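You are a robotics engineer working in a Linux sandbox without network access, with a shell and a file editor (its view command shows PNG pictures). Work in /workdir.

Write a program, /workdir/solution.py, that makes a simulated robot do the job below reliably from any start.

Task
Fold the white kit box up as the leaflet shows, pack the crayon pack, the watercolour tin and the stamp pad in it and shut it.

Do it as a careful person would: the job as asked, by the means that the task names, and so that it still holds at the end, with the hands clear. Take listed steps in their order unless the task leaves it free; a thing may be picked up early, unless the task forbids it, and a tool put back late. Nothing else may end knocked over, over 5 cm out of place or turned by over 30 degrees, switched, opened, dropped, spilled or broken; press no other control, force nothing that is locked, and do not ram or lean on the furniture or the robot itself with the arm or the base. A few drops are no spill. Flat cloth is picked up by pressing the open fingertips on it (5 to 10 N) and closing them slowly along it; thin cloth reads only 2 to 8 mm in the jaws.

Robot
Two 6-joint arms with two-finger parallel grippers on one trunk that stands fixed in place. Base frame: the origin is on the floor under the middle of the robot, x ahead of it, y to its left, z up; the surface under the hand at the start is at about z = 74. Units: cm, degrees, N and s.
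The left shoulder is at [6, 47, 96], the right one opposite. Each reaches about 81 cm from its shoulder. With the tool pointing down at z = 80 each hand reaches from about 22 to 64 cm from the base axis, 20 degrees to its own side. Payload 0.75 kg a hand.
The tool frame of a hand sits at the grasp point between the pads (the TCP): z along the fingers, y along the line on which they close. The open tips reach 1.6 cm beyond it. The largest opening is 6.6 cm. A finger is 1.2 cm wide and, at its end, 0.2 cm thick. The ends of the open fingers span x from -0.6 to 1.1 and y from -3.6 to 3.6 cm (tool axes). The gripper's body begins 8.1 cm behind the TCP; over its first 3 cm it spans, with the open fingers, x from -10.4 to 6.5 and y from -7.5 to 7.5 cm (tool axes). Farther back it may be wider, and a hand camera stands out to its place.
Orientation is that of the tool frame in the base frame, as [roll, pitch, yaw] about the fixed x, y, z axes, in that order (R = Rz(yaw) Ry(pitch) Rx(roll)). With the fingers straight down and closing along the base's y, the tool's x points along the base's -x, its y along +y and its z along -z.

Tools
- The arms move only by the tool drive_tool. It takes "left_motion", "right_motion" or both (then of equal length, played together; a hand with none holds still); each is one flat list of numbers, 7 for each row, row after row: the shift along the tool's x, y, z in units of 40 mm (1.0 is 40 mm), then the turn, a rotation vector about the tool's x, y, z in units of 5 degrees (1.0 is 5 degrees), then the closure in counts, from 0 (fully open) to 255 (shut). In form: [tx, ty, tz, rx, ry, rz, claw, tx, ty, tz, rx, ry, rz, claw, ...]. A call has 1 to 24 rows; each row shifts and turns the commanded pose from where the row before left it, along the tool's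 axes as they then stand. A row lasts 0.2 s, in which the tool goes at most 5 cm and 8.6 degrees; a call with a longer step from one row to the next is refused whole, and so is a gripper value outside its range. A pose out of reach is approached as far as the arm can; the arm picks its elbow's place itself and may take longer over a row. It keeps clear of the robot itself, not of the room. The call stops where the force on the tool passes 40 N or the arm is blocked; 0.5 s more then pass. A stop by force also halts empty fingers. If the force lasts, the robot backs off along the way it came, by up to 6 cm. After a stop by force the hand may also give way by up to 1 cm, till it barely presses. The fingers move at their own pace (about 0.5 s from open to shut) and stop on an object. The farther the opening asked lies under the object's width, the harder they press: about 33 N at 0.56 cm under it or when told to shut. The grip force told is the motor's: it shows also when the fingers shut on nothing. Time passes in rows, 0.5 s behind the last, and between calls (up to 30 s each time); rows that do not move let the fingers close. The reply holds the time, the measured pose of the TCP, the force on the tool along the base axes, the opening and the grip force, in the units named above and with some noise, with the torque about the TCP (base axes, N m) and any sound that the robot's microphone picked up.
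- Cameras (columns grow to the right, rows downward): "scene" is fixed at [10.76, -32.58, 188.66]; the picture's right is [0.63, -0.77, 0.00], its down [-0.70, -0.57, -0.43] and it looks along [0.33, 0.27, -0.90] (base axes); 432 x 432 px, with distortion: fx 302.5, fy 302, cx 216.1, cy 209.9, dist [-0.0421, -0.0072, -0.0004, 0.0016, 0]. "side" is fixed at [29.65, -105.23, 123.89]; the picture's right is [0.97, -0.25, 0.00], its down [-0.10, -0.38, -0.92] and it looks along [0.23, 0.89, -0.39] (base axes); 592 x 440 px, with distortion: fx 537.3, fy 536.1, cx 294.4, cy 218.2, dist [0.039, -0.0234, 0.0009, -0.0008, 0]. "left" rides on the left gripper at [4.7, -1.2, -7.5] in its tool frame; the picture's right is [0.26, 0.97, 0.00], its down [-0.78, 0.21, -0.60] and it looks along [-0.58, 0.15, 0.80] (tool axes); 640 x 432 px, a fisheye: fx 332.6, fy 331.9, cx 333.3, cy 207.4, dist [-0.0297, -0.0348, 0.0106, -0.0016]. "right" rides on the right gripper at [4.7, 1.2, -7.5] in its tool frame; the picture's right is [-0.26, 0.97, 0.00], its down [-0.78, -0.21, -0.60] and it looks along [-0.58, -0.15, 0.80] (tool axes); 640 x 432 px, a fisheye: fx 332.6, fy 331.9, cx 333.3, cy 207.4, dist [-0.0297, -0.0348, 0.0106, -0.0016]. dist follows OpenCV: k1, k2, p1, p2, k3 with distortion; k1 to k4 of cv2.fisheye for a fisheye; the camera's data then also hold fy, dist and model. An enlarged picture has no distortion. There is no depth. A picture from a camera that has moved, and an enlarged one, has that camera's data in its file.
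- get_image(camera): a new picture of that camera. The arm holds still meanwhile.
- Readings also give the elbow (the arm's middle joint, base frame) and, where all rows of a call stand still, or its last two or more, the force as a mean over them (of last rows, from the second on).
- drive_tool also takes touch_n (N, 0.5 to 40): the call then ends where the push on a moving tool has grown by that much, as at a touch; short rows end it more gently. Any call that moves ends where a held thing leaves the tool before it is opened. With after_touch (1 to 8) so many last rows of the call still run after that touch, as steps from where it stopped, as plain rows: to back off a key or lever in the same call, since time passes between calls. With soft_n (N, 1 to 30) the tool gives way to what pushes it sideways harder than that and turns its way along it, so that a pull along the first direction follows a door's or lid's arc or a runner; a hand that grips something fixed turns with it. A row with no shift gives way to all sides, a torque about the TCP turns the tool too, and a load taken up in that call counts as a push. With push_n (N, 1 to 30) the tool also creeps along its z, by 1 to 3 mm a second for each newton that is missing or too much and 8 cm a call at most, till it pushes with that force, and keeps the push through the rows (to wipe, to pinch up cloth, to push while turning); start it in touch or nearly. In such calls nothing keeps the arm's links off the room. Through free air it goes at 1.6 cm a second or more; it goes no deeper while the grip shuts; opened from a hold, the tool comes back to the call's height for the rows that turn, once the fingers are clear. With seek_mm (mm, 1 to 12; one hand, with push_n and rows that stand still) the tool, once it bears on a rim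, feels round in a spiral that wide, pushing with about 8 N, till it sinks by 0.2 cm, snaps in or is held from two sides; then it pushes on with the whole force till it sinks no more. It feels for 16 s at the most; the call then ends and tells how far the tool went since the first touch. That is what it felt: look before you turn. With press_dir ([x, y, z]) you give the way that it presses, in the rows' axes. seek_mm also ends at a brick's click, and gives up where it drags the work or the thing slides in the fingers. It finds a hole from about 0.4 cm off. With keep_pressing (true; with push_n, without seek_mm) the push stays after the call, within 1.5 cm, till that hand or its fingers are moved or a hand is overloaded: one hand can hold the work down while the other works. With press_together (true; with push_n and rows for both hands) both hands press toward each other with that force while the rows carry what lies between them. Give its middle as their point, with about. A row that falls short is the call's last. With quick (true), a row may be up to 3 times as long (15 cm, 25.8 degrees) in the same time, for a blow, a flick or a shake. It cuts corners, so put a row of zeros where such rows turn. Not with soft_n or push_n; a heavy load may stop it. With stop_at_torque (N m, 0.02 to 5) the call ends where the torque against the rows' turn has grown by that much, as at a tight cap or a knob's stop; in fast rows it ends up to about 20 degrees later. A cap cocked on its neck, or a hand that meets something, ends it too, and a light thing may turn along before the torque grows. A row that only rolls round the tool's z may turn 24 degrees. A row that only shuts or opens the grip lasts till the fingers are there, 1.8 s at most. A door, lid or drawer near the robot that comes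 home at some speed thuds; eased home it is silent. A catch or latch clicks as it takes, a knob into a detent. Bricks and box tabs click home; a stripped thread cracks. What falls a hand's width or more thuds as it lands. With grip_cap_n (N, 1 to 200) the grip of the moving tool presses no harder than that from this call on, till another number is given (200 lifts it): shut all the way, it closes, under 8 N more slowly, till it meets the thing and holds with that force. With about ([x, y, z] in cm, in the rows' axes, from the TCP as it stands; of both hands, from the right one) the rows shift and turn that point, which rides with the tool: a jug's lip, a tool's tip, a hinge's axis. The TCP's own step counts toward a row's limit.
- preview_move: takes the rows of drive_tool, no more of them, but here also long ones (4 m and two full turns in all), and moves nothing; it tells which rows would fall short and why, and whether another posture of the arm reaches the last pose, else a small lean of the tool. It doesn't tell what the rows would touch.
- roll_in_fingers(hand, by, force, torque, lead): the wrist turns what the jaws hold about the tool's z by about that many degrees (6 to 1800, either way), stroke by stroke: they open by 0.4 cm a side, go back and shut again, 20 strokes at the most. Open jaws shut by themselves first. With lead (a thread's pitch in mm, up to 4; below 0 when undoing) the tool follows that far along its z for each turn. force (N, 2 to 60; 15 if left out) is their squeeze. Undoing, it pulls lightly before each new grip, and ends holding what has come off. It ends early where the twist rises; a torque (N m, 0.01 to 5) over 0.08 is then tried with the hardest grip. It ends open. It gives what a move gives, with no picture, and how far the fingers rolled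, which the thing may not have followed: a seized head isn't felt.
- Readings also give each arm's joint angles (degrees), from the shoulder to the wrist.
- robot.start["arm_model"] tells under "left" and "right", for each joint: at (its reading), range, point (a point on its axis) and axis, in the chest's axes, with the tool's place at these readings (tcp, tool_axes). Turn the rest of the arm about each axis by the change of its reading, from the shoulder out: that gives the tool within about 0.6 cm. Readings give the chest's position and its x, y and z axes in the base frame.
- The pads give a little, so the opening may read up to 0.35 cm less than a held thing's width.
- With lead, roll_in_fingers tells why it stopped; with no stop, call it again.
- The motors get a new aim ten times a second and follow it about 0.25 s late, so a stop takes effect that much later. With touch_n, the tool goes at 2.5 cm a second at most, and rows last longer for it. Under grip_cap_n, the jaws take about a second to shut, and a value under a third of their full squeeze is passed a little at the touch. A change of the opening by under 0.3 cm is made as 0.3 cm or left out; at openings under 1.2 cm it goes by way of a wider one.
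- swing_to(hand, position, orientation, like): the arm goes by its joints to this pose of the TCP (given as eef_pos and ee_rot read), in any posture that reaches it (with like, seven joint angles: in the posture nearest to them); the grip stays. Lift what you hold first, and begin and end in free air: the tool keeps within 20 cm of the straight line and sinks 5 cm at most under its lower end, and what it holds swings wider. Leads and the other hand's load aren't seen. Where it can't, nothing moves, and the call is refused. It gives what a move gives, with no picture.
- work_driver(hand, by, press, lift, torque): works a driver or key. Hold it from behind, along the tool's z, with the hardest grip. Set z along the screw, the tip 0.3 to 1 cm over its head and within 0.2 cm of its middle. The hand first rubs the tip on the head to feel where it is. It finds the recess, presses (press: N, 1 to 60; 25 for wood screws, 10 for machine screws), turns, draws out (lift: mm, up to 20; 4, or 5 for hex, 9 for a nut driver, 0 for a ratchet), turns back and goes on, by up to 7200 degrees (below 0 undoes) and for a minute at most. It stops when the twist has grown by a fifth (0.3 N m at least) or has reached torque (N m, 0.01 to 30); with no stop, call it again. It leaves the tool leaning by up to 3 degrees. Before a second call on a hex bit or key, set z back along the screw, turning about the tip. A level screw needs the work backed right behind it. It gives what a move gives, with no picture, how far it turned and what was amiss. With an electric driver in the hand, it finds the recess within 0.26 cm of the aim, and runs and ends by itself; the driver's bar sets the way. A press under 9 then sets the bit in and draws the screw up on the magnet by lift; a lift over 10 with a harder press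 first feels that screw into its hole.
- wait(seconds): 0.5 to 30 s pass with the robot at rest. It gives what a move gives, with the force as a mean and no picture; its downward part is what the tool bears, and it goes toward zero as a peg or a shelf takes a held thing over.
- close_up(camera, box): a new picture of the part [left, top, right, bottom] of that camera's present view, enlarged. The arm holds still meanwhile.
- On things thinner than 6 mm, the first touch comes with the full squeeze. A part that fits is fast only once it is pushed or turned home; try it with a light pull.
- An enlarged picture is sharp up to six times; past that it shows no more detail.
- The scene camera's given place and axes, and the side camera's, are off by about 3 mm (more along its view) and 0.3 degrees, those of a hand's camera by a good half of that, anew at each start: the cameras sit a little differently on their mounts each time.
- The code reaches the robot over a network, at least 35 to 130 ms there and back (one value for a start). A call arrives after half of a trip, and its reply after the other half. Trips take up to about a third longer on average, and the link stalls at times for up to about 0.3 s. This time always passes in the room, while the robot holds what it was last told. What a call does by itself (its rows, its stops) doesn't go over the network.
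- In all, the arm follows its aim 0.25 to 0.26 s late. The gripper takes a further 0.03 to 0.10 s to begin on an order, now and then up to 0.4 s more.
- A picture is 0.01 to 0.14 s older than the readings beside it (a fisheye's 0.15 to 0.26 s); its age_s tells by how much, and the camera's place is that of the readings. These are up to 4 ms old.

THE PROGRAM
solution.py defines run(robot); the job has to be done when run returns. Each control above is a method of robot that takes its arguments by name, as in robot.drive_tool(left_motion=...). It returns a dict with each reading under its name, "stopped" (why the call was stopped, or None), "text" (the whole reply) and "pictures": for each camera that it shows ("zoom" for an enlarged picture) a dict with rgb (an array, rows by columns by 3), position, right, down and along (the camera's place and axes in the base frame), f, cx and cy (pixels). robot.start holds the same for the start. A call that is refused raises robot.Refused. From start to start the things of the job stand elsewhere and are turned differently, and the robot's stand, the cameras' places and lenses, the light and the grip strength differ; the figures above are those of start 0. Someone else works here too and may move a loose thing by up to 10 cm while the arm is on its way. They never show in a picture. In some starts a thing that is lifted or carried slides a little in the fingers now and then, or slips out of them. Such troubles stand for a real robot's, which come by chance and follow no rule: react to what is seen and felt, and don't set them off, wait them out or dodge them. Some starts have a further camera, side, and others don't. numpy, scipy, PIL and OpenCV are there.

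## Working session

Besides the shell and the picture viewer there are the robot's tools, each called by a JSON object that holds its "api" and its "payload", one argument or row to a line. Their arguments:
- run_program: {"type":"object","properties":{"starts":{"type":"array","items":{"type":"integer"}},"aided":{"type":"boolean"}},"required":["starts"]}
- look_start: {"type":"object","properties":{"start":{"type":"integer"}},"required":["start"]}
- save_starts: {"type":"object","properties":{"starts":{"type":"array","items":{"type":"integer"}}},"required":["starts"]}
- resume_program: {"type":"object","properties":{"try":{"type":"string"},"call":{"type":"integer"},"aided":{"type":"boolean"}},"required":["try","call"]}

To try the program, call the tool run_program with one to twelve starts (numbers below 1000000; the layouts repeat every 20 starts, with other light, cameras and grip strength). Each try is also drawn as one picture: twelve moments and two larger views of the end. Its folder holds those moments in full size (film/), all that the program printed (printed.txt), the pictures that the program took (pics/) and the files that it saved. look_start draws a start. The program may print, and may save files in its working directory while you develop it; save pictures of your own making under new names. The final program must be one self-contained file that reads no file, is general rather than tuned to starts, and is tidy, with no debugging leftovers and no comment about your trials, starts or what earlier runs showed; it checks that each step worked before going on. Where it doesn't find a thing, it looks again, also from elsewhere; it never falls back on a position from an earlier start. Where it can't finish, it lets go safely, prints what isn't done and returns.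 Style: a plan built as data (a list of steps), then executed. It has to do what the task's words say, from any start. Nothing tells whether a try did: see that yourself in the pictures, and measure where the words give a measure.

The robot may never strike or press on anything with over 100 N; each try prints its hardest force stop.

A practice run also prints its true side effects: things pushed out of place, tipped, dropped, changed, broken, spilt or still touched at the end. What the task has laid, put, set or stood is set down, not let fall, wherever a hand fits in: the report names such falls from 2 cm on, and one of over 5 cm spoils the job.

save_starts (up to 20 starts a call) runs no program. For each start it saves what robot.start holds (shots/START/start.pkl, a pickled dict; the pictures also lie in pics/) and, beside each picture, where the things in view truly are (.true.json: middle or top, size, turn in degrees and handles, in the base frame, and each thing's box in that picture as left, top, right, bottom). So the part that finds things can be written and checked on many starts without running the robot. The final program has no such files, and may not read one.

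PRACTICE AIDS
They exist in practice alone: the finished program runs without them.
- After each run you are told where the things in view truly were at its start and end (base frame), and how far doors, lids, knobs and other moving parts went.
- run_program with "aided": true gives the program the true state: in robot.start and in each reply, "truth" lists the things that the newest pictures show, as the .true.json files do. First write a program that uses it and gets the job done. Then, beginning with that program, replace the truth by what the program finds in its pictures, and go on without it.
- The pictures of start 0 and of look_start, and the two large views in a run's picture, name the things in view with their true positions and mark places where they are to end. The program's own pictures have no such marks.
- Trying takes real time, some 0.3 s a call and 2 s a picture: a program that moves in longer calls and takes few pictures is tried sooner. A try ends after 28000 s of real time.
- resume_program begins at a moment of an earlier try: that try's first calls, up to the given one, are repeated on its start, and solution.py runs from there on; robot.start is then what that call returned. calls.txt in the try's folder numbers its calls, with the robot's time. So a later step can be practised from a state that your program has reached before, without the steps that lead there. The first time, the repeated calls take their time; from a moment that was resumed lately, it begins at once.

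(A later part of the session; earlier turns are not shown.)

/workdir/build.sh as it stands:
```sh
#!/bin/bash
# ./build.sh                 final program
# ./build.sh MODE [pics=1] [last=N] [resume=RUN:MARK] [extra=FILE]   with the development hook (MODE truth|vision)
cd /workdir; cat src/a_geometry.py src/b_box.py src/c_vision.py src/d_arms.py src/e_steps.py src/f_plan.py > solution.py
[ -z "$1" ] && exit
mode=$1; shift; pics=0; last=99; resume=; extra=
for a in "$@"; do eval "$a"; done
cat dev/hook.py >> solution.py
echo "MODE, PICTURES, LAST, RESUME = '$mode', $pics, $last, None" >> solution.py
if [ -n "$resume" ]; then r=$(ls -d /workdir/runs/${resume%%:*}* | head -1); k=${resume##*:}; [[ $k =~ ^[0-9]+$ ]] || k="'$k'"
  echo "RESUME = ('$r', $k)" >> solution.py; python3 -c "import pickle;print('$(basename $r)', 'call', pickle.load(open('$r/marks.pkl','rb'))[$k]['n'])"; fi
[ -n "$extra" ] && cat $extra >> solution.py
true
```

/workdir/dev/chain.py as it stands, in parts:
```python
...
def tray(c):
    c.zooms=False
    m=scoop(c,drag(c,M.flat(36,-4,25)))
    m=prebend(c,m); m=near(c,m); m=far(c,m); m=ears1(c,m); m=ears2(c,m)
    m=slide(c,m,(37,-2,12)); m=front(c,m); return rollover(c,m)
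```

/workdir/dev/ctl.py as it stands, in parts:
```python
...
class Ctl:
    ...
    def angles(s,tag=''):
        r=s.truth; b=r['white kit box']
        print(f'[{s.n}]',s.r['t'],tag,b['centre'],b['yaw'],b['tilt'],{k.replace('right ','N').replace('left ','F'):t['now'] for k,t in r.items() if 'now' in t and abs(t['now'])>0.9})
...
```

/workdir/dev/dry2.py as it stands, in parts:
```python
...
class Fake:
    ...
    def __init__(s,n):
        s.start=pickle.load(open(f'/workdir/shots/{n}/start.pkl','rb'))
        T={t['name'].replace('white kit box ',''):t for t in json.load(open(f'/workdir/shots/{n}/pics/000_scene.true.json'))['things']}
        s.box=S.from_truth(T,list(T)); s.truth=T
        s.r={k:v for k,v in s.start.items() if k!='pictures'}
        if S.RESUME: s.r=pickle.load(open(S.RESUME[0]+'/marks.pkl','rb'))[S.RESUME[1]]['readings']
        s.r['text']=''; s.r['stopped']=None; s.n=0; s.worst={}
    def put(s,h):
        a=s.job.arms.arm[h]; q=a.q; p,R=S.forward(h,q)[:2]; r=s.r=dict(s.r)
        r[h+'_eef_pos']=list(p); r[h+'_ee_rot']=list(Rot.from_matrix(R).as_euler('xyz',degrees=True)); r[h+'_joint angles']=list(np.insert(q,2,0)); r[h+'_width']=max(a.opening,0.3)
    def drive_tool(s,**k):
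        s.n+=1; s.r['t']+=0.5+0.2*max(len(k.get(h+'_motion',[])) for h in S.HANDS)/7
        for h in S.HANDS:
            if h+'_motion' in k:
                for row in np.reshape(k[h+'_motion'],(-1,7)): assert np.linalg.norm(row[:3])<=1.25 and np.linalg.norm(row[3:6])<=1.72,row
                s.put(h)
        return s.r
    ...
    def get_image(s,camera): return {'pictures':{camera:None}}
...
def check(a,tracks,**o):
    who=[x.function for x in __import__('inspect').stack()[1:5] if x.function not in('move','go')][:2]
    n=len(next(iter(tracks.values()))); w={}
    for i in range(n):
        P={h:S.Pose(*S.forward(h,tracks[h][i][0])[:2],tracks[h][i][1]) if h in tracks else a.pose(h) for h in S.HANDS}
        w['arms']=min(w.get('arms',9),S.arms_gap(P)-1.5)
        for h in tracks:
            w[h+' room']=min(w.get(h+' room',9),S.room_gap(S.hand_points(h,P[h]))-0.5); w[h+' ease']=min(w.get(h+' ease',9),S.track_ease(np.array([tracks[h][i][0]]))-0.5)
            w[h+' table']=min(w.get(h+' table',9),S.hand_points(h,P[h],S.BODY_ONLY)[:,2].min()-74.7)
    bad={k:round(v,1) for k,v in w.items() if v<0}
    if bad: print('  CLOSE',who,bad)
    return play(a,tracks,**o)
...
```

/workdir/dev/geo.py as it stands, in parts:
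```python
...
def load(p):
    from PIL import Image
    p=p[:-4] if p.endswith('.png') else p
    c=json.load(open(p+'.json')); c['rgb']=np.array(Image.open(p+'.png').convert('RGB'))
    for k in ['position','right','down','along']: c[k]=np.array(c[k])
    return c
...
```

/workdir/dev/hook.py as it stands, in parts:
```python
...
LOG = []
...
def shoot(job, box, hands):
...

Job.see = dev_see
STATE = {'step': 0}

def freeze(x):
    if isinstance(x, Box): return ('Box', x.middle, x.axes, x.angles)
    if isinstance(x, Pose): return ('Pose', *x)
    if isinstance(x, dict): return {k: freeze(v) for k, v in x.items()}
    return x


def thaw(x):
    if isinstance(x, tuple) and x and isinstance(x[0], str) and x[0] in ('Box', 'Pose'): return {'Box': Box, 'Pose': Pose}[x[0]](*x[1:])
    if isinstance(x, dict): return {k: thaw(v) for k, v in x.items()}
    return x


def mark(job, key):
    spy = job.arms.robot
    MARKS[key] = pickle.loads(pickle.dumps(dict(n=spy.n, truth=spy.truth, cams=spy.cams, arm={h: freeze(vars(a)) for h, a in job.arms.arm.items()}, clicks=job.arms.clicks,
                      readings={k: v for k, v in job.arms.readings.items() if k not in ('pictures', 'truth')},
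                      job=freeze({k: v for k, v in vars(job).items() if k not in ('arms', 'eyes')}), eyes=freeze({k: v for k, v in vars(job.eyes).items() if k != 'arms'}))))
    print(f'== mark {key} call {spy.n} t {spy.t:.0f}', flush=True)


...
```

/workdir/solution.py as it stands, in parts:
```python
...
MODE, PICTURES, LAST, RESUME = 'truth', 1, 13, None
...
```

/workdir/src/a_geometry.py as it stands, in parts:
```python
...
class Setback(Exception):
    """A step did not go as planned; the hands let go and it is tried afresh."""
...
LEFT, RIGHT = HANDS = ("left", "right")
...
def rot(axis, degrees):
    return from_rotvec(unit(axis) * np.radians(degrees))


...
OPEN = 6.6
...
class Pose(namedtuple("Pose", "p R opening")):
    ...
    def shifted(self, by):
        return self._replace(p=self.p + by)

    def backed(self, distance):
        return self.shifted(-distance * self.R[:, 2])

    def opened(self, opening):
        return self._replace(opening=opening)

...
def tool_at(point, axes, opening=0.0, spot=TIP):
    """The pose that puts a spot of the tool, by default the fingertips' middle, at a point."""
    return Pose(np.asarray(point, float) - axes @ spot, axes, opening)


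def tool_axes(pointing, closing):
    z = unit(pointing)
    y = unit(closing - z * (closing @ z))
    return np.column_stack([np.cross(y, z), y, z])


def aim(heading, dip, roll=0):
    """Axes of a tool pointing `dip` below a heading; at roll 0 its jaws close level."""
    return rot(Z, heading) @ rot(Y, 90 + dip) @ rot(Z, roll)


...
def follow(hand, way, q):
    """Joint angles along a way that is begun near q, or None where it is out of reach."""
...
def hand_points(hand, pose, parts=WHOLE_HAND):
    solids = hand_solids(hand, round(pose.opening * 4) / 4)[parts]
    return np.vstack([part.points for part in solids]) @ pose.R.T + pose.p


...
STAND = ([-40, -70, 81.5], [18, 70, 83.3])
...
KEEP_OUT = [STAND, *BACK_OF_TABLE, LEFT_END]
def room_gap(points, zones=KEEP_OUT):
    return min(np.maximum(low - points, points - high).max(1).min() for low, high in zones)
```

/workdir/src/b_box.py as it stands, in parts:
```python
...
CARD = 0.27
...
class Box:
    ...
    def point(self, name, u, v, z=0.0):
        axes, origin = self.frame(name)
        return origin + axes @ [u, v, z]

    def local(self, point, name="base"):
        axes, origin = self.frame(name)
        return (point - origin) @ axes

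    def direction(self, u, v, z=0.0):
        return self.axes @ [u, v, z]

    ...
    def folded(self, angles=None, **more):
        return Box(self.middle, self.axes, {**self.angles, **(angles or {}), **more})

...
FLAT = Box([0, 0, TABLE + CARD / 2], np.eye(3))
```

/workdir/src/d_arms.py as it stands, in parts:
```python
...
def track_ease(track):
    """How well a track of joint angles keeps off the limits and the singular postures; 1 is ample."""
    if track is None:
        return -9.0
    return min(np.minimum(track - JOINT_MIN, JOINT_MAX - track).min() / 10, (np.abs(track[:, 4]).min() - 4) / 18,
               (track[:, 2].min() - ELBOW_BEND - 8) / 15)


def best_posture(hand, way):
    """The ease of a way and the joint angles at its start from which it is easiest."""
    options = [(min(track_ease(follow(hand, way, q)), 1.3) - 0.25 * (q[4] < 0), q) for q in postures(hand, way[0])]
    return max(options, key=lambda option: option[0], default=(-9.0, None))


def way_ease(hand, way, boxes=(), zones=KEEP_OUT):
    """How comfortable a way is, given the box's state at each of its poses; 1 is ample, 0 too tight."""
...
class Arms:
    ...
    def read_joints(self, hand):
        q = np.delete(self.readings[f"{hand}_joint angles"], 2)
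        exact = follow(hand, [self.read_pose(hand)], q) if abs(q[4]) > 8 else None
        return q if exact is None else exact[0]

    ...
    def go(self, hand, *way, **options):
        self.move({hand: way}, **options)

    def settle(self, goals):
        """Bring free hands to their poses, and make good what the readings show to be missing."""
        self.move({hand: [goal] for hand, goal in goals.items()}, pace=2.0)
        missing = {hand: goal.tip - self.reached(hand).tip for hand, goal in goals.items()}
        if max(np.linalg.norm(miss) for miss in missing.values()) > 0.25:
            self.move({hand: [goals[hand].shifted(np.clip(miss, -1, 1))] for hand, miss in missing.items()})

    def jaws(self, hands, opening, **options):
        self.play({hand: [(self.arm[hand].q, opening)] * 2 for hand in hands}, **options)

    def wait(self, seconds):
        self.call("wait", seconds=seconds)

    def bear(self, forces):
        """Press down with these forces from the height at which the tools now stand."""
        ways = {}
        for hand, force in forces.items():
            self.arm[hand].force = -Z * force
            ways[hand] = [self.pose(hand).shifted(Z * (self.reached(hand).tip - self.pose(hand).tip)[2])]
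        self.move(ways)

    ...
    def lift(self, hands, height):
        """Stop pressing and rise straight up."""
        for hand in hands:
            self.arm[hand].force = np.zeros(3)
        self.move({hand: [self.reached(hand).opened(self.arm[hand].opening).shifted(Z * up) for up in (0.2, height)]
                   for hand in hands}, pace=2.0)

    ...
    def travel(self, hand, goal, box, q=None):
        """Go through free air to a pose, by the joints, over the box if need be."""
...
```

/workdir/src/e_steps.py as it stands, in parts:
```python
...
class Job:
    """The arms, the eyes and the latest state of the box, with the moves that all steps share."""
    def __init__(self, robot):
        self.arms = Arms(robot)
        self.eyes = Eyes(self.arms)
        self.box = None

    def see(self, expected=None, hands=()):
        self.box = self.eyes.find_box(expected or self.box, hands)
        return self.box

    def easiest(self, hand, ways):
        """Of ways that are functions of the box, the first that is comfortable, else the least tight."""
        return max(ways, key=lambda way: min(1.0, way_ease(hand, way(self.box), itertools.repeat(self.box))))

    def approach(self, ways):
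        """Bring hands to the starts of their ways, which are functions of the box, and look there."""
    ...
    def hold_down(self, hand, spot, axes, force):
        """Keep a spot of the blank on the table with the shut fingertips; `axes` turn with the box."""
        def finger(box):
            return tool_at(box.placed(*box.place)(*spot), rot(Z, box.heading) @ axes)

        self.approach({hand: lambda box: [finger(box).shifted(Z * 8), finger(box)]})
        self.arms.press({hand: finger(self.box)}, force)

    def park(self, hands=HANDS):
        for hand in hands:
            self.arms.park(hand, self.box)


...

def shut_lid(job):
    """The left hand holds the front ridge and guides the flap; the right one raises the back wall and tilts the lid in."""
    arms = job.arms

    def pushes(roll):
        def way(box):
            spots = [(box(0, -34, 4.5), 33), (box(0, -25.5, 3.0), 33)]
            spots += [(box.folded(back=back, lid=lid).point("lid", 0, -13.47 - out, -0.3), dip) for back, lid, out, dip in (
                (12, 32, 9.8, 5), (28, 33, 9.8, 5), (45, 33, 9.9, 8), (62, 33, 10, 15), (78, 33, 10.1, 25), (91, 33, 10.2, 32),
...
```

View /workdir/tmp/a.png

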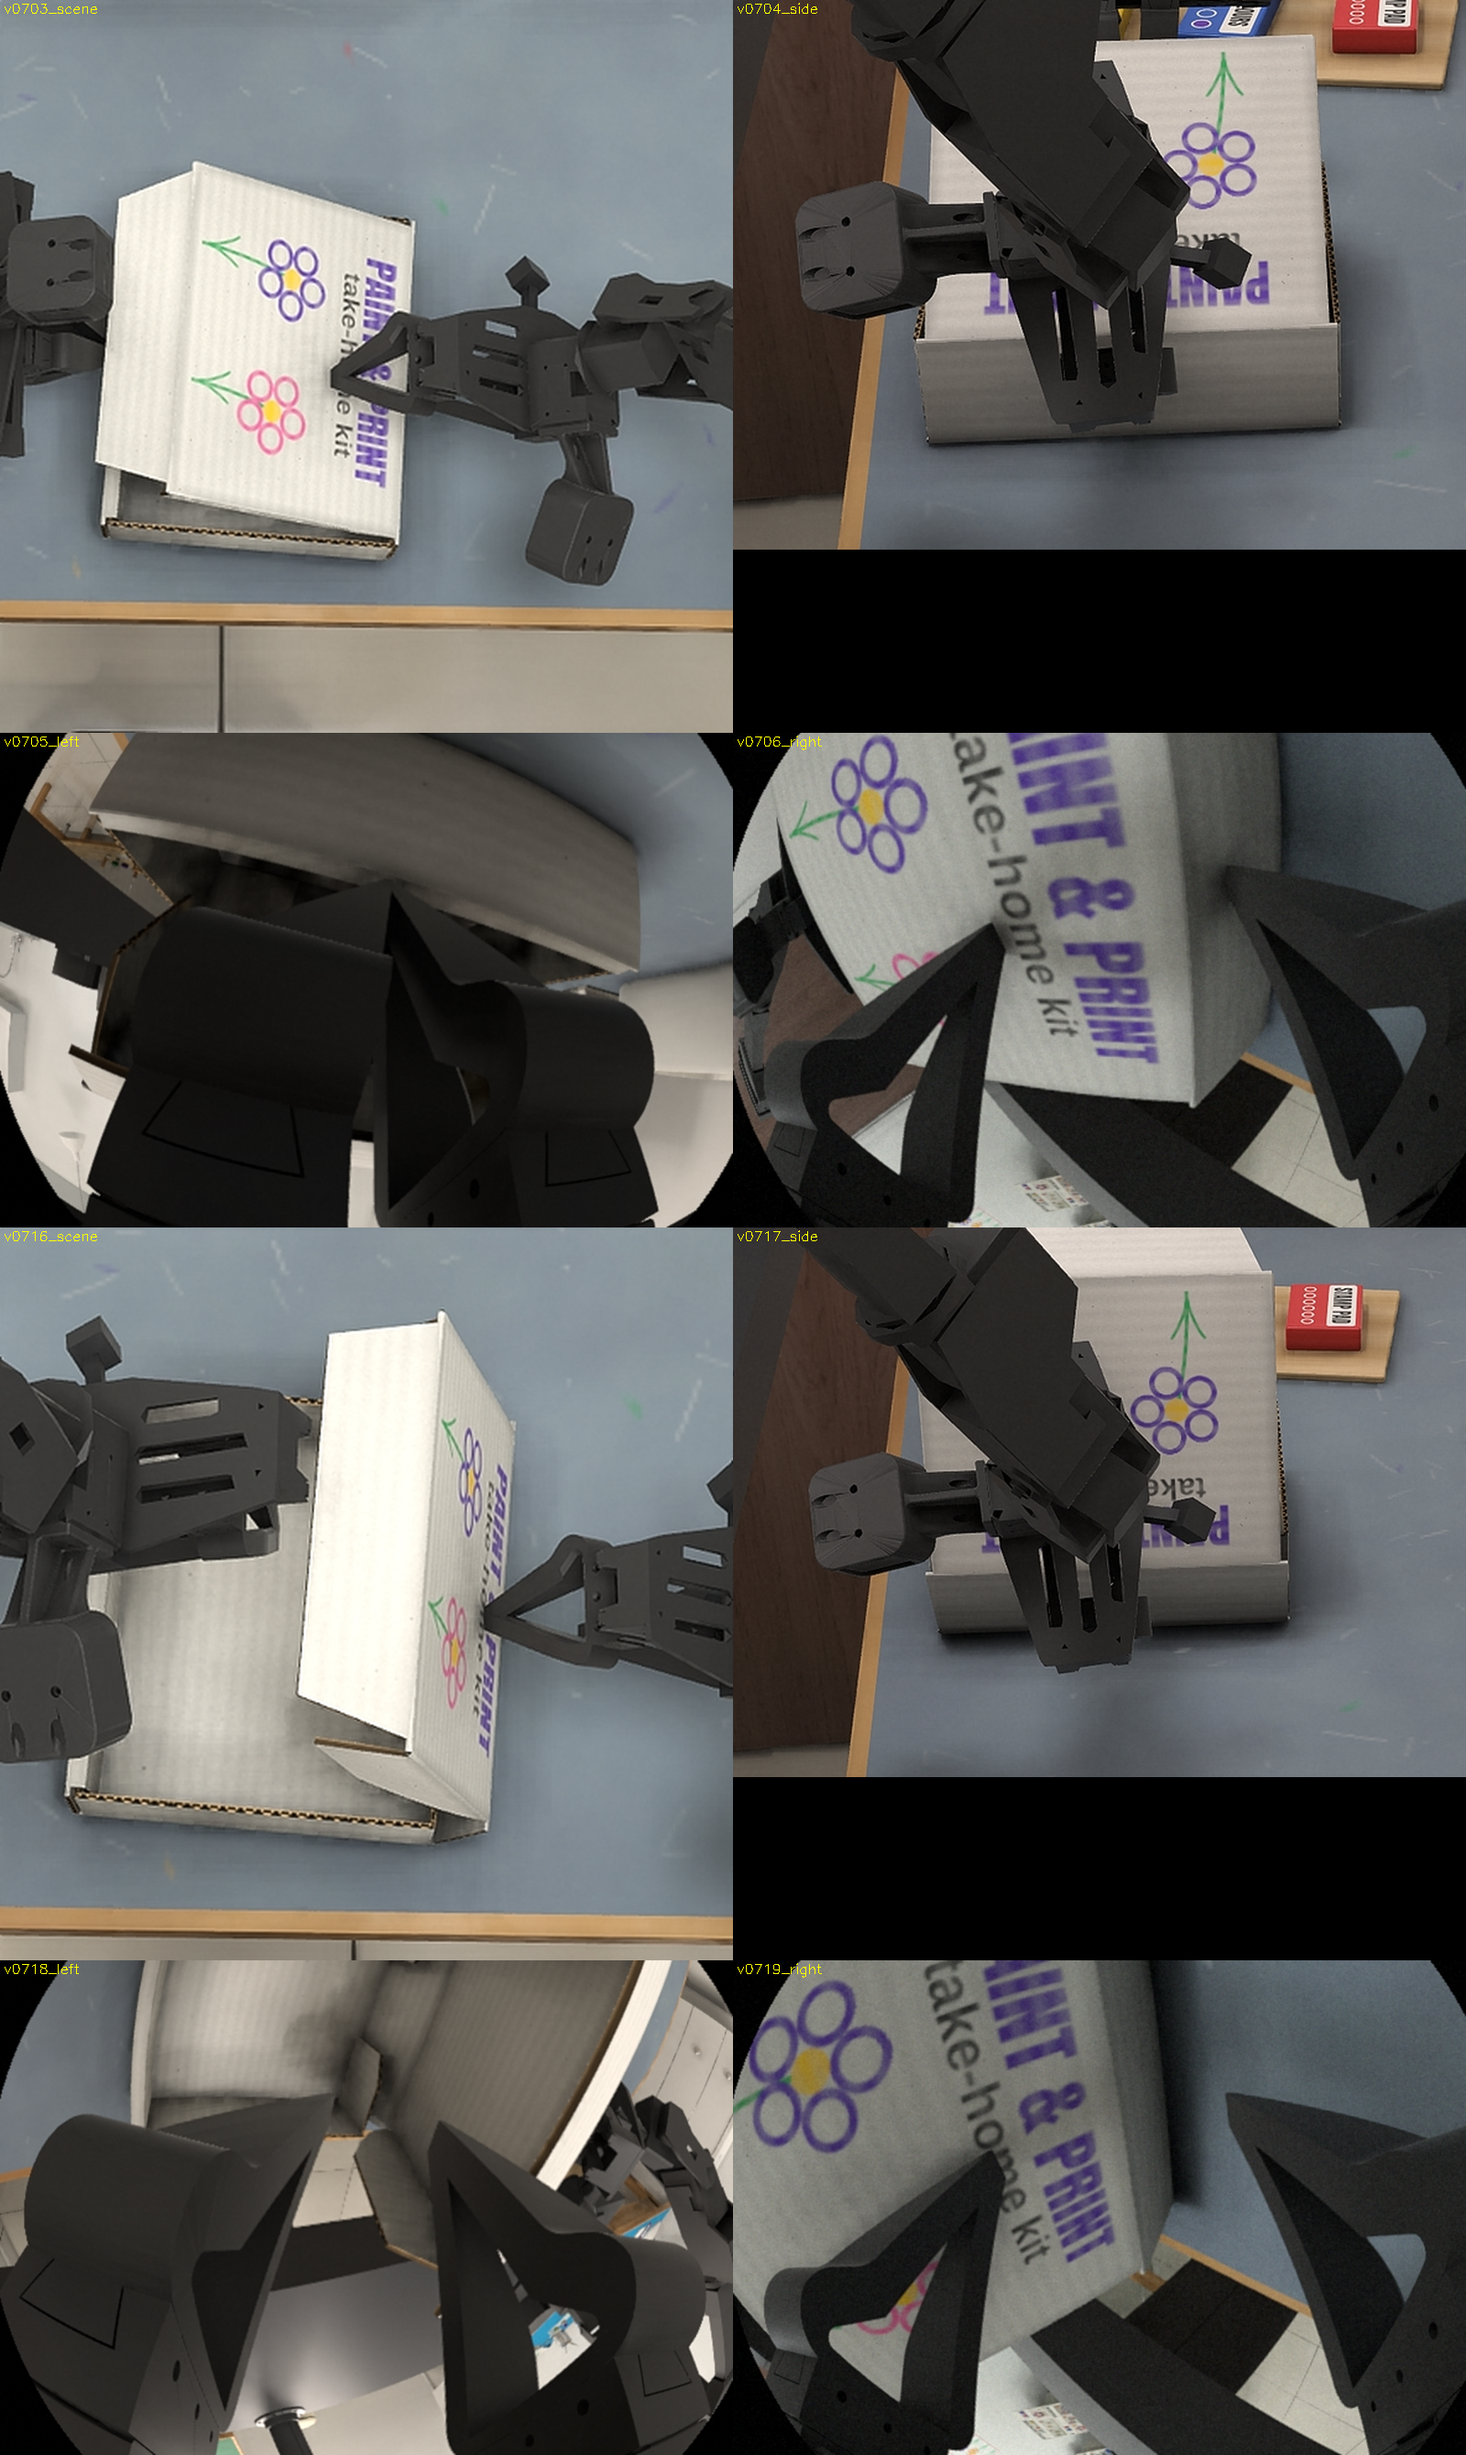

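```bash
cd /workdir; python3 - <<'E'
import json,pickle
d=json.load(open('shots/4/pics/000_scene.true.json'))
print({k:v for k,v in d.items() if k!='things'})
for t in d['things']: print(t)
L=pickle.load(open('runs/082_start4/log.pkl','rb'))
for k,v in L[-1]['truth'].items():
    if 'now' not in v: print(k,v)
E
cat runs/082_start4/printed.txt | head -30
```

```text
{'time_s': 0.0}
{'name': 'white kit box', 'centre': [39.1, -1.5, 74.1], 'size': [18.8, 16.3, 0.3], 'yaw': -159.0, 'tilt': 0, 'foot_top_z': [74.0, 74.3], 'box': [193, 193, 254, 255]}
{'name': 'crayon pack', 'centre': [36.7, 34.2, 75.4], 'size': [9.6, 5.2, 1.6], 'yaw': -100.0, 'tilt': 0, 'foot_top_z': [74.6, 76.2], 'box': [111, 219, 141, 238]}
{'name': 'white kit box inside', 'top': [39.1, -1.6, 74.3], 'size': [16.1, 12.6], 'yaw': -159.0}
{'name': 'watercolour tin', 'centre': [45.7, 32.1, 75.4], 'size': [11.2, 5.0, 1.7], 'yaw': -105.0, 'tilt': 0, 'foot_top_z': [74.6, 76.3], 'box': [117, 194, 150, 215]}
{'name': 'stamp pad', 'centre': [54.6, 29.9, 75.5], 'size': [7.8, 5.2, 1.8], 'yaw': -99.0, 'tilt': 0, 'foot_top_z': [74.6, 76.4], 'box': [129, 174, 153, 191]}
{'name': 'white kit box right front ear', 'centre': [24.0, 4.3, 74.1], 'handles': [[23.6, 6.6, 74.1]], 'moves': 'turns', 'axis': [0.93, 0.36, 0.0], 'pivot': [25.0, 1.5, 74.1], 'now': -0.0, 'shut_open': [90.0, 0.0], 'box': [196, 256, 216, 272]}
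{'name': 'white kit box right side', 'centre': [27.8, -5.8, 74.1], 'moves': 'turns', 'axis': [-0.36, 0.93, 0.0], 'pivot': [30.3, -4.8, 74.1], 'now': 0.0, 'shut_open': [90.0, 0.0], 'box': [212, 253, 243, 269]}
{'name': 'white kit box front wall', 'centre': [35.2, 8.6, 74.1], 'moves': 'turns', 'axis': [0.93, 0.36, 0.0], 'pivot': [36.2, 6.1, 74.1], 'now': -0.0, 'shut_open': [90.0, 0.0], 'box': [180, 208, 211, 260]}
{'name': 'white kit box wall top', 'centre': [34.2, 11.4, 74.1], 'moves': 'turns', 'axis': [0.93, 0.36, 0.0], 'pivot': [34.3, 11.1, 74.1], 'now': -0.0, 'shut_open': [90.0, 0.0], 'box': [180, 213, 196, 260]}
{'name': 'white kit box inner wall', 'centre': [33.1, 14.2, 74.1], 'handles': [[32.5, 15.9, 74.1]], 'moves': 'turns', 'axis': [0.93, 0.36, 0.0], 'pivot': [34.0, 11.7, 74.1], 'now': -0.0, 'shut_open': [90.0, 0.0], 'box': [167, 214, 195, 264]}
{'name': 'white kit box right back ear', 'centre': [31.6, -15.8, 74.1], 'handles': [[32.8, -17.8, 74.1]], 'moves': 'turns', 'axis': [-0.93, -0.36, 0.0], 'pivot': [30.5, -13.1, 74.1], 'now': 0.0, 'shut_open': [90.0, 0.0], 'box': [253, 235, 272, 248]}
{'name': 'white kit box back wall', 'centre': [42.9, -11.6, 74.1], 'moves': 'turns', 'axis': [-0.93, -0.36, 0.0], 'pivot': [42.0, -9.1, 74.1], 'now': -0.0, 'shut_open': [90.0, 0.0], 'box': [234, 189, 267, 239]}
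{'name': 'white kit box left front ear', 'centre': [46.5, 12.9, 74.1], 'handles': [[44.7, 14.6, 74.1]], 'moves': 'turns', 'axis': [0.93, 0.36, 0.0], 'pivot': [47.6, 10.1, 74.1], 'now': -0.0, 'shut_open': [90.0, 0.0], 'box': [176, 196, 194, 213]}
{'name': 'white kit box left side', 'centre': [50.3, 2.8, 74.1], 'moves': 'turns', 'axis': [0.36, -0.93, 0.0], 'pivot': [47.9, 1.9, 74.1], 'now': 0.0, 'shut_open': [90.0, 0.0], 'box': [190, 182, 234, 207]}
{'name': 'goods board', 'centre': [45.7, 32.1, 74.3], 'size': [15.0, 28.0, 0.6], 'yaw': -103.0, 'tilt': 0, 'foot_top_z': [74.0, 74.6], 'box': [104, 167, 164, 245]}
{'name': 'white kit box left back ear', 'centre': [54.2, -7.2, 74.1], 'handles': [[54.0, -9.7, 74.1]], 'moves': 'turns', 'axis': [-0.93, -0.36, 0.0], 'pivot': [53.2, -4.5, 74.1], 'now': 0.0, 'shut_open': [90.0, 0.0], 'box': [229, 179, 248, 193]}
white kit box {'name': 'white kit box', 'centre': [38.9, 2.2, 74.1], 'size': [18.8, 16.3, 0.3], 'yaw': 176.0, 'tilt': 0, 'foot_top_z': [74.0, 74.3]}
crayon pack {'name': 'crayon pack', 'centre': [36.7, 34.2, 75.4], 'size': [9.6, 5.2, 1.6], 'yaw': -100.0, 'tilt': 0, 'foot_top_z': [74.6, 76.2]}
inside {'name': 'white kit box inside', 'top': [38.9, 2.0, 74.3], 'size': [16.1, 12.6], 'yaw': 176.0}
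watercolour tin {'name': 'watercolour tin', 'centre': [45.7, 32.1, 75.4], 'size': [11.2, 5.0, 1.7], 'yaw': -105.0, 'tilt': 0, 'foot_top_z': [74.6, 76.3]}
stamp pad {'name': 'stamp pad', 'centre': [54.6, 29.9, 75.5], 'size': [7.8, 5.2, 1.8], 'yaw': -99.0, 'tilt': 0, 'foot_top_z': [74.6, 76.4]}
goods board {'name': 'goods board', 'centre': [45.7, 32.1, 74.3], 'size': [15.0, 28.0, 0.6], 'yaw': -103.0, 'tilt': 0, 'foot_top_z': [74.0, 74.6]}
kit box leaflet {'name': 'kit box leaflet', 'centre': [75.9, -39.6, 87.3], 'size': [42.0, 19.3, 26.5], 'yaw': -84.0, 'tilt': 0, 'foot_top_z': [74.0, 100.5]}
```

```bash
cd /workdir
python3 - <<'E'
import re
p='/workdir/src/b_box.py'; s=open(p).read()
s+='''

# ---------------------------------------------------------------- the goods

Goods = namedtuple("Goods", "name size hue")
CRAYONS = Goods("crayon pack", (9.6, 5.2, 1.6), 48)
TIN = Goods("watercolour tin", (11.2, 5.0, 1.7), 220)
PAD = Goods("stamp pad", (7.8, 5.2, 1.8), 0)
Lying = namedtuple("Lying", "middle heading")
'''
open(p,'w').write(s)
p='/workdir/src/d_arms.py'; s=open(p).read()
s=s.replace("min(track_ease(follow(hand, way, q)), 1.3) - 0.25 * (q[4] < 0)","min(track_ease(follow(hand, way, q)), 1.0) - 0.3 * (q[4] < 0)")
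open(p,'w').write(s)
p='/workdir/src/e_steps.py'; s=open(p).read()
i=s.index('def shut_lid')
s=s[:i]+'''def pack(job, goods, spot):
    """Take one of the goods across its width and set it down on a spot of the tray."""
    arms, width = job.arms, goods.size[1]

    def taking(lying, dip):
        pose = tool_at(lying.middle - Z * (goods.size[2] / 2 - 0.45), aim(lying.heading, dip), OPEN)
        return [pose.shifted(Z * 8), pose]

    def placing(box, dip):
        pose = tool_at(box(*spot) + Z * 0.45, aim(box.heading - 90, dip))
        return [pose.shifted(Z * (8.5 - spot[2])), pose]

    def check_hold():
        if abs(arms.width(LEFT) - width) > 0.8:
            raise Setback(f"the hand does not hold the {goods.name}")

    lying = job.find(goods)
    dip = max((74, 66, 82, 58), key=lambda dip: way_ease(LEFT, taking(lying, dip) + placing(job.box, dip), zones=[STAND]))
    arms.travel(LEFT, taking(lying, dip)[0], job.box)
    above, around = taking(job.find(goods, [LEFT]), dip)
    arms.settle({LEFT: around.shifted(Z * 2.5)})
    arms.go(LEFT, arms.pose(LEFT).shifted(Z * -2.5), pace=1.0)
    arms.jaws([LEFT], 0.0, grip_cap_n=11)
    check_hold()
    arms.go(LEFT, above.opened(0.0), placing(job.box, dip)[0])
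    check_hold()
    above, down = placing(job.see(hands=[LEFT]), dip)
    arms.settle({LEFT: above})
    arms.go(LEFT, down.shifted(Z * 1.5), pace=1.5)
    arms.settle({LEFT: down})
    arms.jaws([LEFT], width + 0.7, grip_cap_n=200)
    arms.lift([LEFT], 9)
    job.find(goods, [LEFT])


def fork(box, upper, lower, roll):
    """The pose with a fingertip at each of two points of the box's middle plane, and the hand above their line."""
    pointing = np.cross(box.direction(1, 0), upper - lower)
    return tool_at((upper + lower) / 2, tool_axes(-np.sign(pointing[2]) * pointing, (upper - lower) * roll),
                   np.linalg.norm(upper - lower))


def raise_back(job):
    """Push the lid and the back wall up from beneath; they sink back to where the open jaws can span them."""
    def pushes(roll):
        def way(box):
            spots = [(box(0, -34, 4.5), 33), (box(0, -25.5, 3.0), 33)]
            spots += [(box.folded(back=back, lid=lid).point("lid", 0, -13.47 - out, -0.3), dip)
                      for back, lid, out, dip in ((20, 24, 9.8, 5), (50, 28, 9.9, 8), (78, 33, 10.1, 22),
                                                  (91, 36, 10.2, 32), (91, 50, 10.4, 38))]
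            return [tool_at(spot, aim(box.heading + 90, dip, roll)) for spot, dip in spots]
        return way

    push = job.easiest(RIGHT, [pushes(90), pushes(-90)])
    job.approach({RIGHT: push})
    way = push(job.box)
    job.arms.go(RIGHT, *way[1:], pace=1.2)
    job.arms.wait(3)
    job.arms.go(RIGHT, *way[-2:1:-1], way[2].backed(4), pace=1.5)
    job.see(job.box.folded(back=39, lid=22))


def shut_lid(job):
    """The right jaws span back wall and lid and tilt them up; the left jaws span lid and flap and tuck it in."""
    arms = job.arms

    def pushes(roll):
        def way(box):
            return [fork(box, box(0, v, z) + box.direction(*rot(X, -dip)[:, 2]) * OPEN, box(0, v, z), roll)
                    for v, z, dip in ((-24, 3.6, 24), (-12, 3.5, 23), (-8.5, 3.9, 24), (-8.5, 3.9, 42))]
        return way

    def tucks(roll):
        def way(box):
            def top(lid):
                return box.folded(lid=lid + 90 - box.angles["back"]).point("lid", 0, -27.4, -CARD / 2)

            def side(lid, flap):
                return box.folded(lid=lid + 90 - box.angles["back"], flap=flap).point("flap", 0, -31.2, -CARD / 2)

            now = box.angles["back"] + box.angles["lid"] - 90
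            first = fork(box, top(now), side(now, 100), roll)
            return [first.backed(4).shifted(Z * 0.8), first.backed(2).shifted(Z * 0.5), first,
                    *(fork(box, top(lid), side(lid, flap), roll) for lid, flap in ((68, 104), (74, 104), (79, 99))),
                    *(fork(box, top(lid), box(0, v, z), roll) for lid, v, z in ((80, 9.0, 6.0), (85, 9.1, 4.3), (91, 8.4, 2.8)))]
        return way

    roll = max((1, -1), key=lambda roll: way_ease(LEFT, tucks(roll)(job.box.folded(back=90, lid=55))))
    holder = fork(FLAT, Z + Y * -1, 0 * Z, roll).R
    job.hold_down(LEFT, (0, 7.7, 5.9), holder, 14)
    if job.box.angles["back"] < 30:
        raise_back(job)
    push = job.easiest(RIGHT, [pushes(1), pushes(-1)])
    job.approach({RIGHT: push})
    arms.go(RIGHT, *push(job.box)[1:], pace=1.2)
    box = job.see(job.box.folded(back=90, lid=55))
    arms.lift([LEFT], 1.0)
    arms.go(LEFT, arms.pose(LEFT).shifted(box.direction(0, 5)), tucks(roll)(box)[0])
    way = tucks(roll)(job.see(hands=[LEFT]))
    arms.settle({LEFT: way[1]})
    for pose in way[2:]:
        arms.go(LEFT, pose, pace=0.7)
        job.see()
    arms.go(RIGHT, arms.pose(RIGHT).shifted(job.box.direction(0, 0.5)))
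    job.see()
    arms.bear({LEFT: 8})
    arms.wait(2)
    job.see()
    arms.go(RIGHT, arms.pose(RIGHT).backed(6))
    job.see()
    arms.bear({LEFT: 0})
    arms.go(LEFT, arms.pose(LEFT).backed(6))
    job.see()
    arms.wait(10)
    job.park()
'''
s=s.replace('''    def easiest(self, hand, ways):''','''    def find(self, goods, hands=()):
        self.lying[goods] = self.eyes.find_goods(goods, hands)
        return self.lying[goods]

    def easiest(self, hand, ways):''')
s=s.replace("        self.box = None\n","        self.box = None\n        self.lying = {}\n")
open(p,'w').write(s)
p='/workdir/dev/hook.py'; s=open(p).read()
s=s.replace('''Job.see = dev_see
''','''_find = Job.find


def dev_find(job, goods, hands=()):
    spy = job.arms.robot; fake = type(spy.robot).__name__ == 'Fake'
    if MODE == 'truth' or fake:
        if not fake:
            if PICTURES: shoot(job, None, hands)
            else: spy.get_image(camera=hands[0] if hands else 'scene')
    else: _find(job, goods, hands)
    t = (spy.truth or getattr(spy.robot, 'truth', {})).get(goods.name) if not fake or spy.truth else spy.robot.truth[goods.name]
    true = t and Lying(np.array(t['centre'], float), t['yaw'] % 180 - 180)
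    if MODE == 'truth' or fake: job.lying[goods] = true
    got = job.lying[goods]
    print(f'[{spy.n}] {spy.t:.0f}s {goods.name}: {np.round(got.middle, 1)} {got.heading:.0f} in box {np.round(job.box.local(got.middle), 1)}', f'tilt {t["tilt"]} fresh {goods.name in spy.fresh} off {np.round(got.middle - true.middle, 1)} {got.heading - true.heading:.0f}' if t else '', flush=True)
    LOG.append(dict(n=spy.n, caller='find', goods=goods.name, step=STATE['step'], shots=list(spy.shots), hands=list(hands), shown=LOG[-1]['shown'] if LOG else None, true=(job.box.middle, job.box.axes, job.box.angles),
                    truth=dict(spy.truth), fresh=list(spy.fresh), joints={h: job.arms.read_joints(h) for h in HANDS}, error={h: job.arms.arm[h].error.copy() for h in HANDS}))
    return got


Job.see, Job.find = dev_see, dev_find
''')
s=s.replace("    if isinstance(x, Pose): return ('Pose', *x)\n","    if isinstance(x, Pose): return ('Pose', *x)\n    if isinstance(x, Lying): return ('Lying', *x)\n")
s=s.replace("return {k: freeze(v) for k, v in x.items()}","return {(('Goods', *k) if isinstance(k, Goods) else k): freeze(v) for k, v in x.items()}")
s=s.replace("x[0] in ('Box', 'Pose'): return {'Box': Box, 'Pose': Pose}[x[0]](*x[1:])","x[0] in ('Box', 'Pose', 'Lying', 'Goods'): return globals()[x[0]](*x[1:])")
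s=s.replace("return {k: thaw(v) for k, v in x.items()}","return {thaw(k): thaw(v) for k, v in x.items()}")
open(p,'w').write(s)
E
cat > tmp/x4.py <<'E'

def extra(job):
    job.arms.lift([LEFT], 8); job.park()
    for goods, spot in ((TIN, (3.45, -0.3, 0.14)), (CRAYONS, (-3.45, -0.3, 0.14)), (PAD, (0, -0.3, 1.85))): pack(job, goods, spot)
    mark(job, 'packed')
    shut_lid(job); job.see(); job.arms.wait(30); job.see()
E
./build.sh truth pics=1 last=13 resume=080_start4:raised extra=tmp/x4.py; python3 dev/dry2.py 4
```

```text
080_start4 call 694
[700] 873s watercolour tin: [45.7 32.1 75.4] -105 in box [ 4.9 37.4  1.2] tilt 0 fresh False off [0. 0. 0.] 0
[702] 879s watercolour tin: [45.7 32.1 75.4] -105 in box [ 4.9 37.4  1.2] tilt 0 fresh False off [0. 0. 0.] 0
  CLOSE ['pack', 'extra'] {'left room': np.float64(-2.4)}
  CLOSE ['jaws', 'pack'] {'left room': np.float64(-2.4)}
Traceback (most recent call last):
  File "/workdir/solution.py", line 1427, in run
    if 'extra' in globals(): extra(job)
                             ~~~~~^^^^^
  File "/workdir/solution.py", line 1440, in extra
    for goods, spot in ((TIN, (3.45, -0.3, 0.14)), (CRAYONS, (-3.45, -0.3, 0.14)), (PAD, (0, -0.3, 1.85))): pack(job, goods, spot)
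                                                                                                            ~~~~^^^^^^^^^^^^^^^^^^
  File "/workdir/solution.py", line 1061, in pack
    check_hold()
    ~~~~~~~~~~^^
  File "/workdir/solution.py", line 1052, in check_hold
    raise Setback(f"the hand does not hold the {goods.name}")
sol.Setback: the hand does not hold the watercolour tin
    {} 
```

```bash
cd /workdir; python3 - <<'E'
p='dev/dry2.py'; s=open(p).read()
s=s.replace("r[h+'_width']=max(a.opening,0.3)","r[h+'_width']=max(a.opening,5.1 if h=='left' and s.cap<100 else 0.3)")
s=s.replace("s.n+=1; s.r['t']+=","s.cap=k.get('grip_cap_n',s.cap); s.n+=1; s.r['t']+=")
s=s.replace("s.n=0; s.worst={}","s.n=0; s.worst={}; s.cap=200")
s=s.replace("S.room_gap(S.hand_points(h,P[h]))-0.5)","S.room_gap(S.hand_points(h,P[h]),S.KEEP_OUT[:3] if 'pack' in who else S.KEEP_OUT)-0.5)")
s=s.replace("bad={k:round(v,1)","bad={k:round(float(v),1)")
open(p,'w').write(s)
E
python3 dev/dry2.py 4
```

```text
[700] 873s watercolour tin: [45.7 32.1 75.4] -105 in box [ 4.9 37.4  1.2] tilt 0 fresh False off [0. 0. 0.] 0
[702] 879s watercolour tin: [45.7 32.1 75.4] -105 in box [ 4.9 37.4  1.2] tilt 0 fresh False off [0. 0. 0.] 0
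[711] 892s watercolour tin: [45.7 32.1 75.4] -105 in box [ 4.9 37.4  1.2] tilt 0 fresh False off [0. 0. 0.] 0
[711] 892s crayon pack: [36.7 34.2 75.4] -100 in box [-4.2 38.9  1.2] tilt 0 fresh False off [0. 0. 0.] 0
[712] 896s crayon pack: [36.7 34.2 75.4] -100 in box [-4.2 38.9  1.2] tilt 0 fresh False off [0. 0. 0.] 0
[721] 908s crayon pack: [36.7 34.2 75.4] -100 in box [-4.2 38.9  1.2] tilt 0 fresh False off [0. 0. 0.] 0
[721] 908s stamp pad: [54.6 29.9 75.5] -99 in box [13.9 35.8  1.3] tilt 0 fresh False off [0. 0. 0.] 0
[722] 912s stamp pad: [54.6 29.9 75.5] -99 in box [13.9 35.8  1.3] tilt 0 fresh False off [0. 0. 0.] 0
[731] 924s stamp pad: [54.6 29.9 75.5] -99 in box [13.9 35.8  1.3] tilt 0 fresh False off [0. 0. 0.] 0
END [38.3 -4.9 74.1] th -4 up [0. 0.] front=90 top=78 inner=101 back=90 lid=55 flap=64 near=89 NFE=90 NBE=92 NW=100 far=90 FFE=90 FBE=91 FW=102 real 1
```

{"api": "resume_program", "payload": {
  "try": "080_start4",
  "call": 694,
  "aided": true
}}

```text
start 4: the program ran to its end; ended at 1055 s after 167 calls; force stops 0; side effects: none; picture: runs/083_start4/film.png
truly, at the start (base frame, cm): white kit box middle [39.1, -1.5, 74.1], turned -159.0 degrees; crayon pack middle [36.7, 34.2, 75.4], turned -100.0 degrees; white kit box inside top [39.1, -1.6, 74.3], turned -159.0 degrees; watercolour tin middle [45.7, 32.1, 75.4], turned -105.0 degrees; stamp pad middle [54.6, 29.9, 75.5], turned -99.0 degrees; white kit box right front ear middle [24.0, 4.3, 74.1], turned to -0.0 degrees (shut 90.0, open 0.0); white kit box right side middle [27.8, -5.8, 74.1], turned to 0.0 degrees (shut 90.0, open 0.0); white kit box front wall middle [35.2, 8.6, 74.1], turned to -0.0 degrees (shut 90.0, open 0.0); white kit box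 wall top middle [34.2, 11.4, 74.1], turned to -0.0 degrees (shut 90.0, open 0.0); white kit box inner wall middle [33.1, 14.2, 74.1], turned to -0.0 degrees (shut 90.0, open 0.0); white kit box right back ear middle [31.6, -15.8, 74.1], turned to 0.0 degrees (shut 90.0, open 0.0); white kit box back wall middle [42.9, -11.6, 74.1], turned to -0.0 degrees (shut 90.0, open 0.0); white kit box left front ear middle [46.5, 12.9, 74.1], turned to -0.0 degrees (shut 90.0, open 0.0); white kit box left side middle [50.3, 2.8, 74.1], turned to 0.0 degrees (shut 90.0, open 0.0); goods board middle [45.7, 32.1, 74.3], turned -103.0 degrees; white kit box left back ear middle [54.2, -7.2, 74.1], turned to 0.0 degrees (shut 90.0, open 0.0)
truly, at the end (base frame, cm): white kit box middle [38.7, -4.8, 74.1], turned 175.0 degrees; crayon pack middle [34.9, -4.9, 75.1], turned -94.0 degrees; watercolour tin middle [42.0, -5.9, 75.1], turned -95.0 degrees; stamp pad middle [38.3, -5.5, 76.9], turned -94.0 degrees; goods board middle [45.7, 32.1, 74.3], turned -103.0 degrees; white kit box back wall middle [38.0, -13.0, 76.8], turned to 87.8 degrees (shut 90.0, open 0.0); white kit box right front ear middle [32.9, 3.6, 76.8], turned to 89.6 degrees (shut 90.0, open 0.0); white kit box wall top middle [39.3, 3.1, 79.5], turned to 78.1 degrees (shut 90.0, open 0.0); white kit box lid middle [38.6, -5.5, 79.2], turned to 94.2 degrees (shut 90.0, open 0.0); white kit box front wall middle [39.4, 3.4, 76.8], turned to 89.6 degrees (shut 90.0, open 0.0); white kit box inner wall middle [39.3, 2.7, 77.0], turned to 100.9 degrees (shut 90.0, open 0.0); white kit box right lid wing middle [30.1, -4.5, 77.1], turned to 100.0 degrees (shut 90.0, open 0.0); white kit box lid flap middle [39.3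, 2.2, 76.7], turned to 85.6 degrees (shut 90.0, open 0.0); white kit box right side middle [29.3, -4.0, 76.8], turned to 89.7 degrees (shut 90.0, open 0.0); white kit box left front ear middle [45.8, 2.5, 76.8], turned to 89.6 degrees (shut 90.0, open 0.0); white kit box left lid wing middle [47.1, -5.9, 77.2], turned to 102.0 degrees (shut 90.0, open 0.0)
truly, parts that move: white kit box right front ear turns from 90 (shut) to 0 (open) degrees: -0 at the start, -0 to 90 on the way, 89.6 at the end; white kit box right side turns from 90 (shut) to 0 (open) degrees: 0 at the start, 0 to 89.7 on the way, 89.7 at the end; white kit box front wall turns from 90 (shut) to 0 (open) degrees: -0 at the start, -0 to 90.3 on the way, 89.6 at the end; white kit box wall top turns from 90 (shut) to 0 (open) degrees: -0 at the start, -0 to 78.4 on the way, 78.1 at the end; white kit box inner wall turns from 90 (shut) to 0 (open) degrees: -0 at the start, -0 to 100.9 on the way, 100.9 at the end; white kit box right back ear turns from 90 (shut) to 0 (open) degrees: 0 at the start, 0 to 93.4 on the way, 90.3 at the end; white kit box back wall turns from 90 (shut) to 0 (open) degrees: -0 at the start, -0 to 90.5 on the way, 87.8 at the end; white kit box left front ear turns from 90 (shut) to 0 (open) degrees: -0 at the start, -0 to 89.6 on the way, 89.6 at the end
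```

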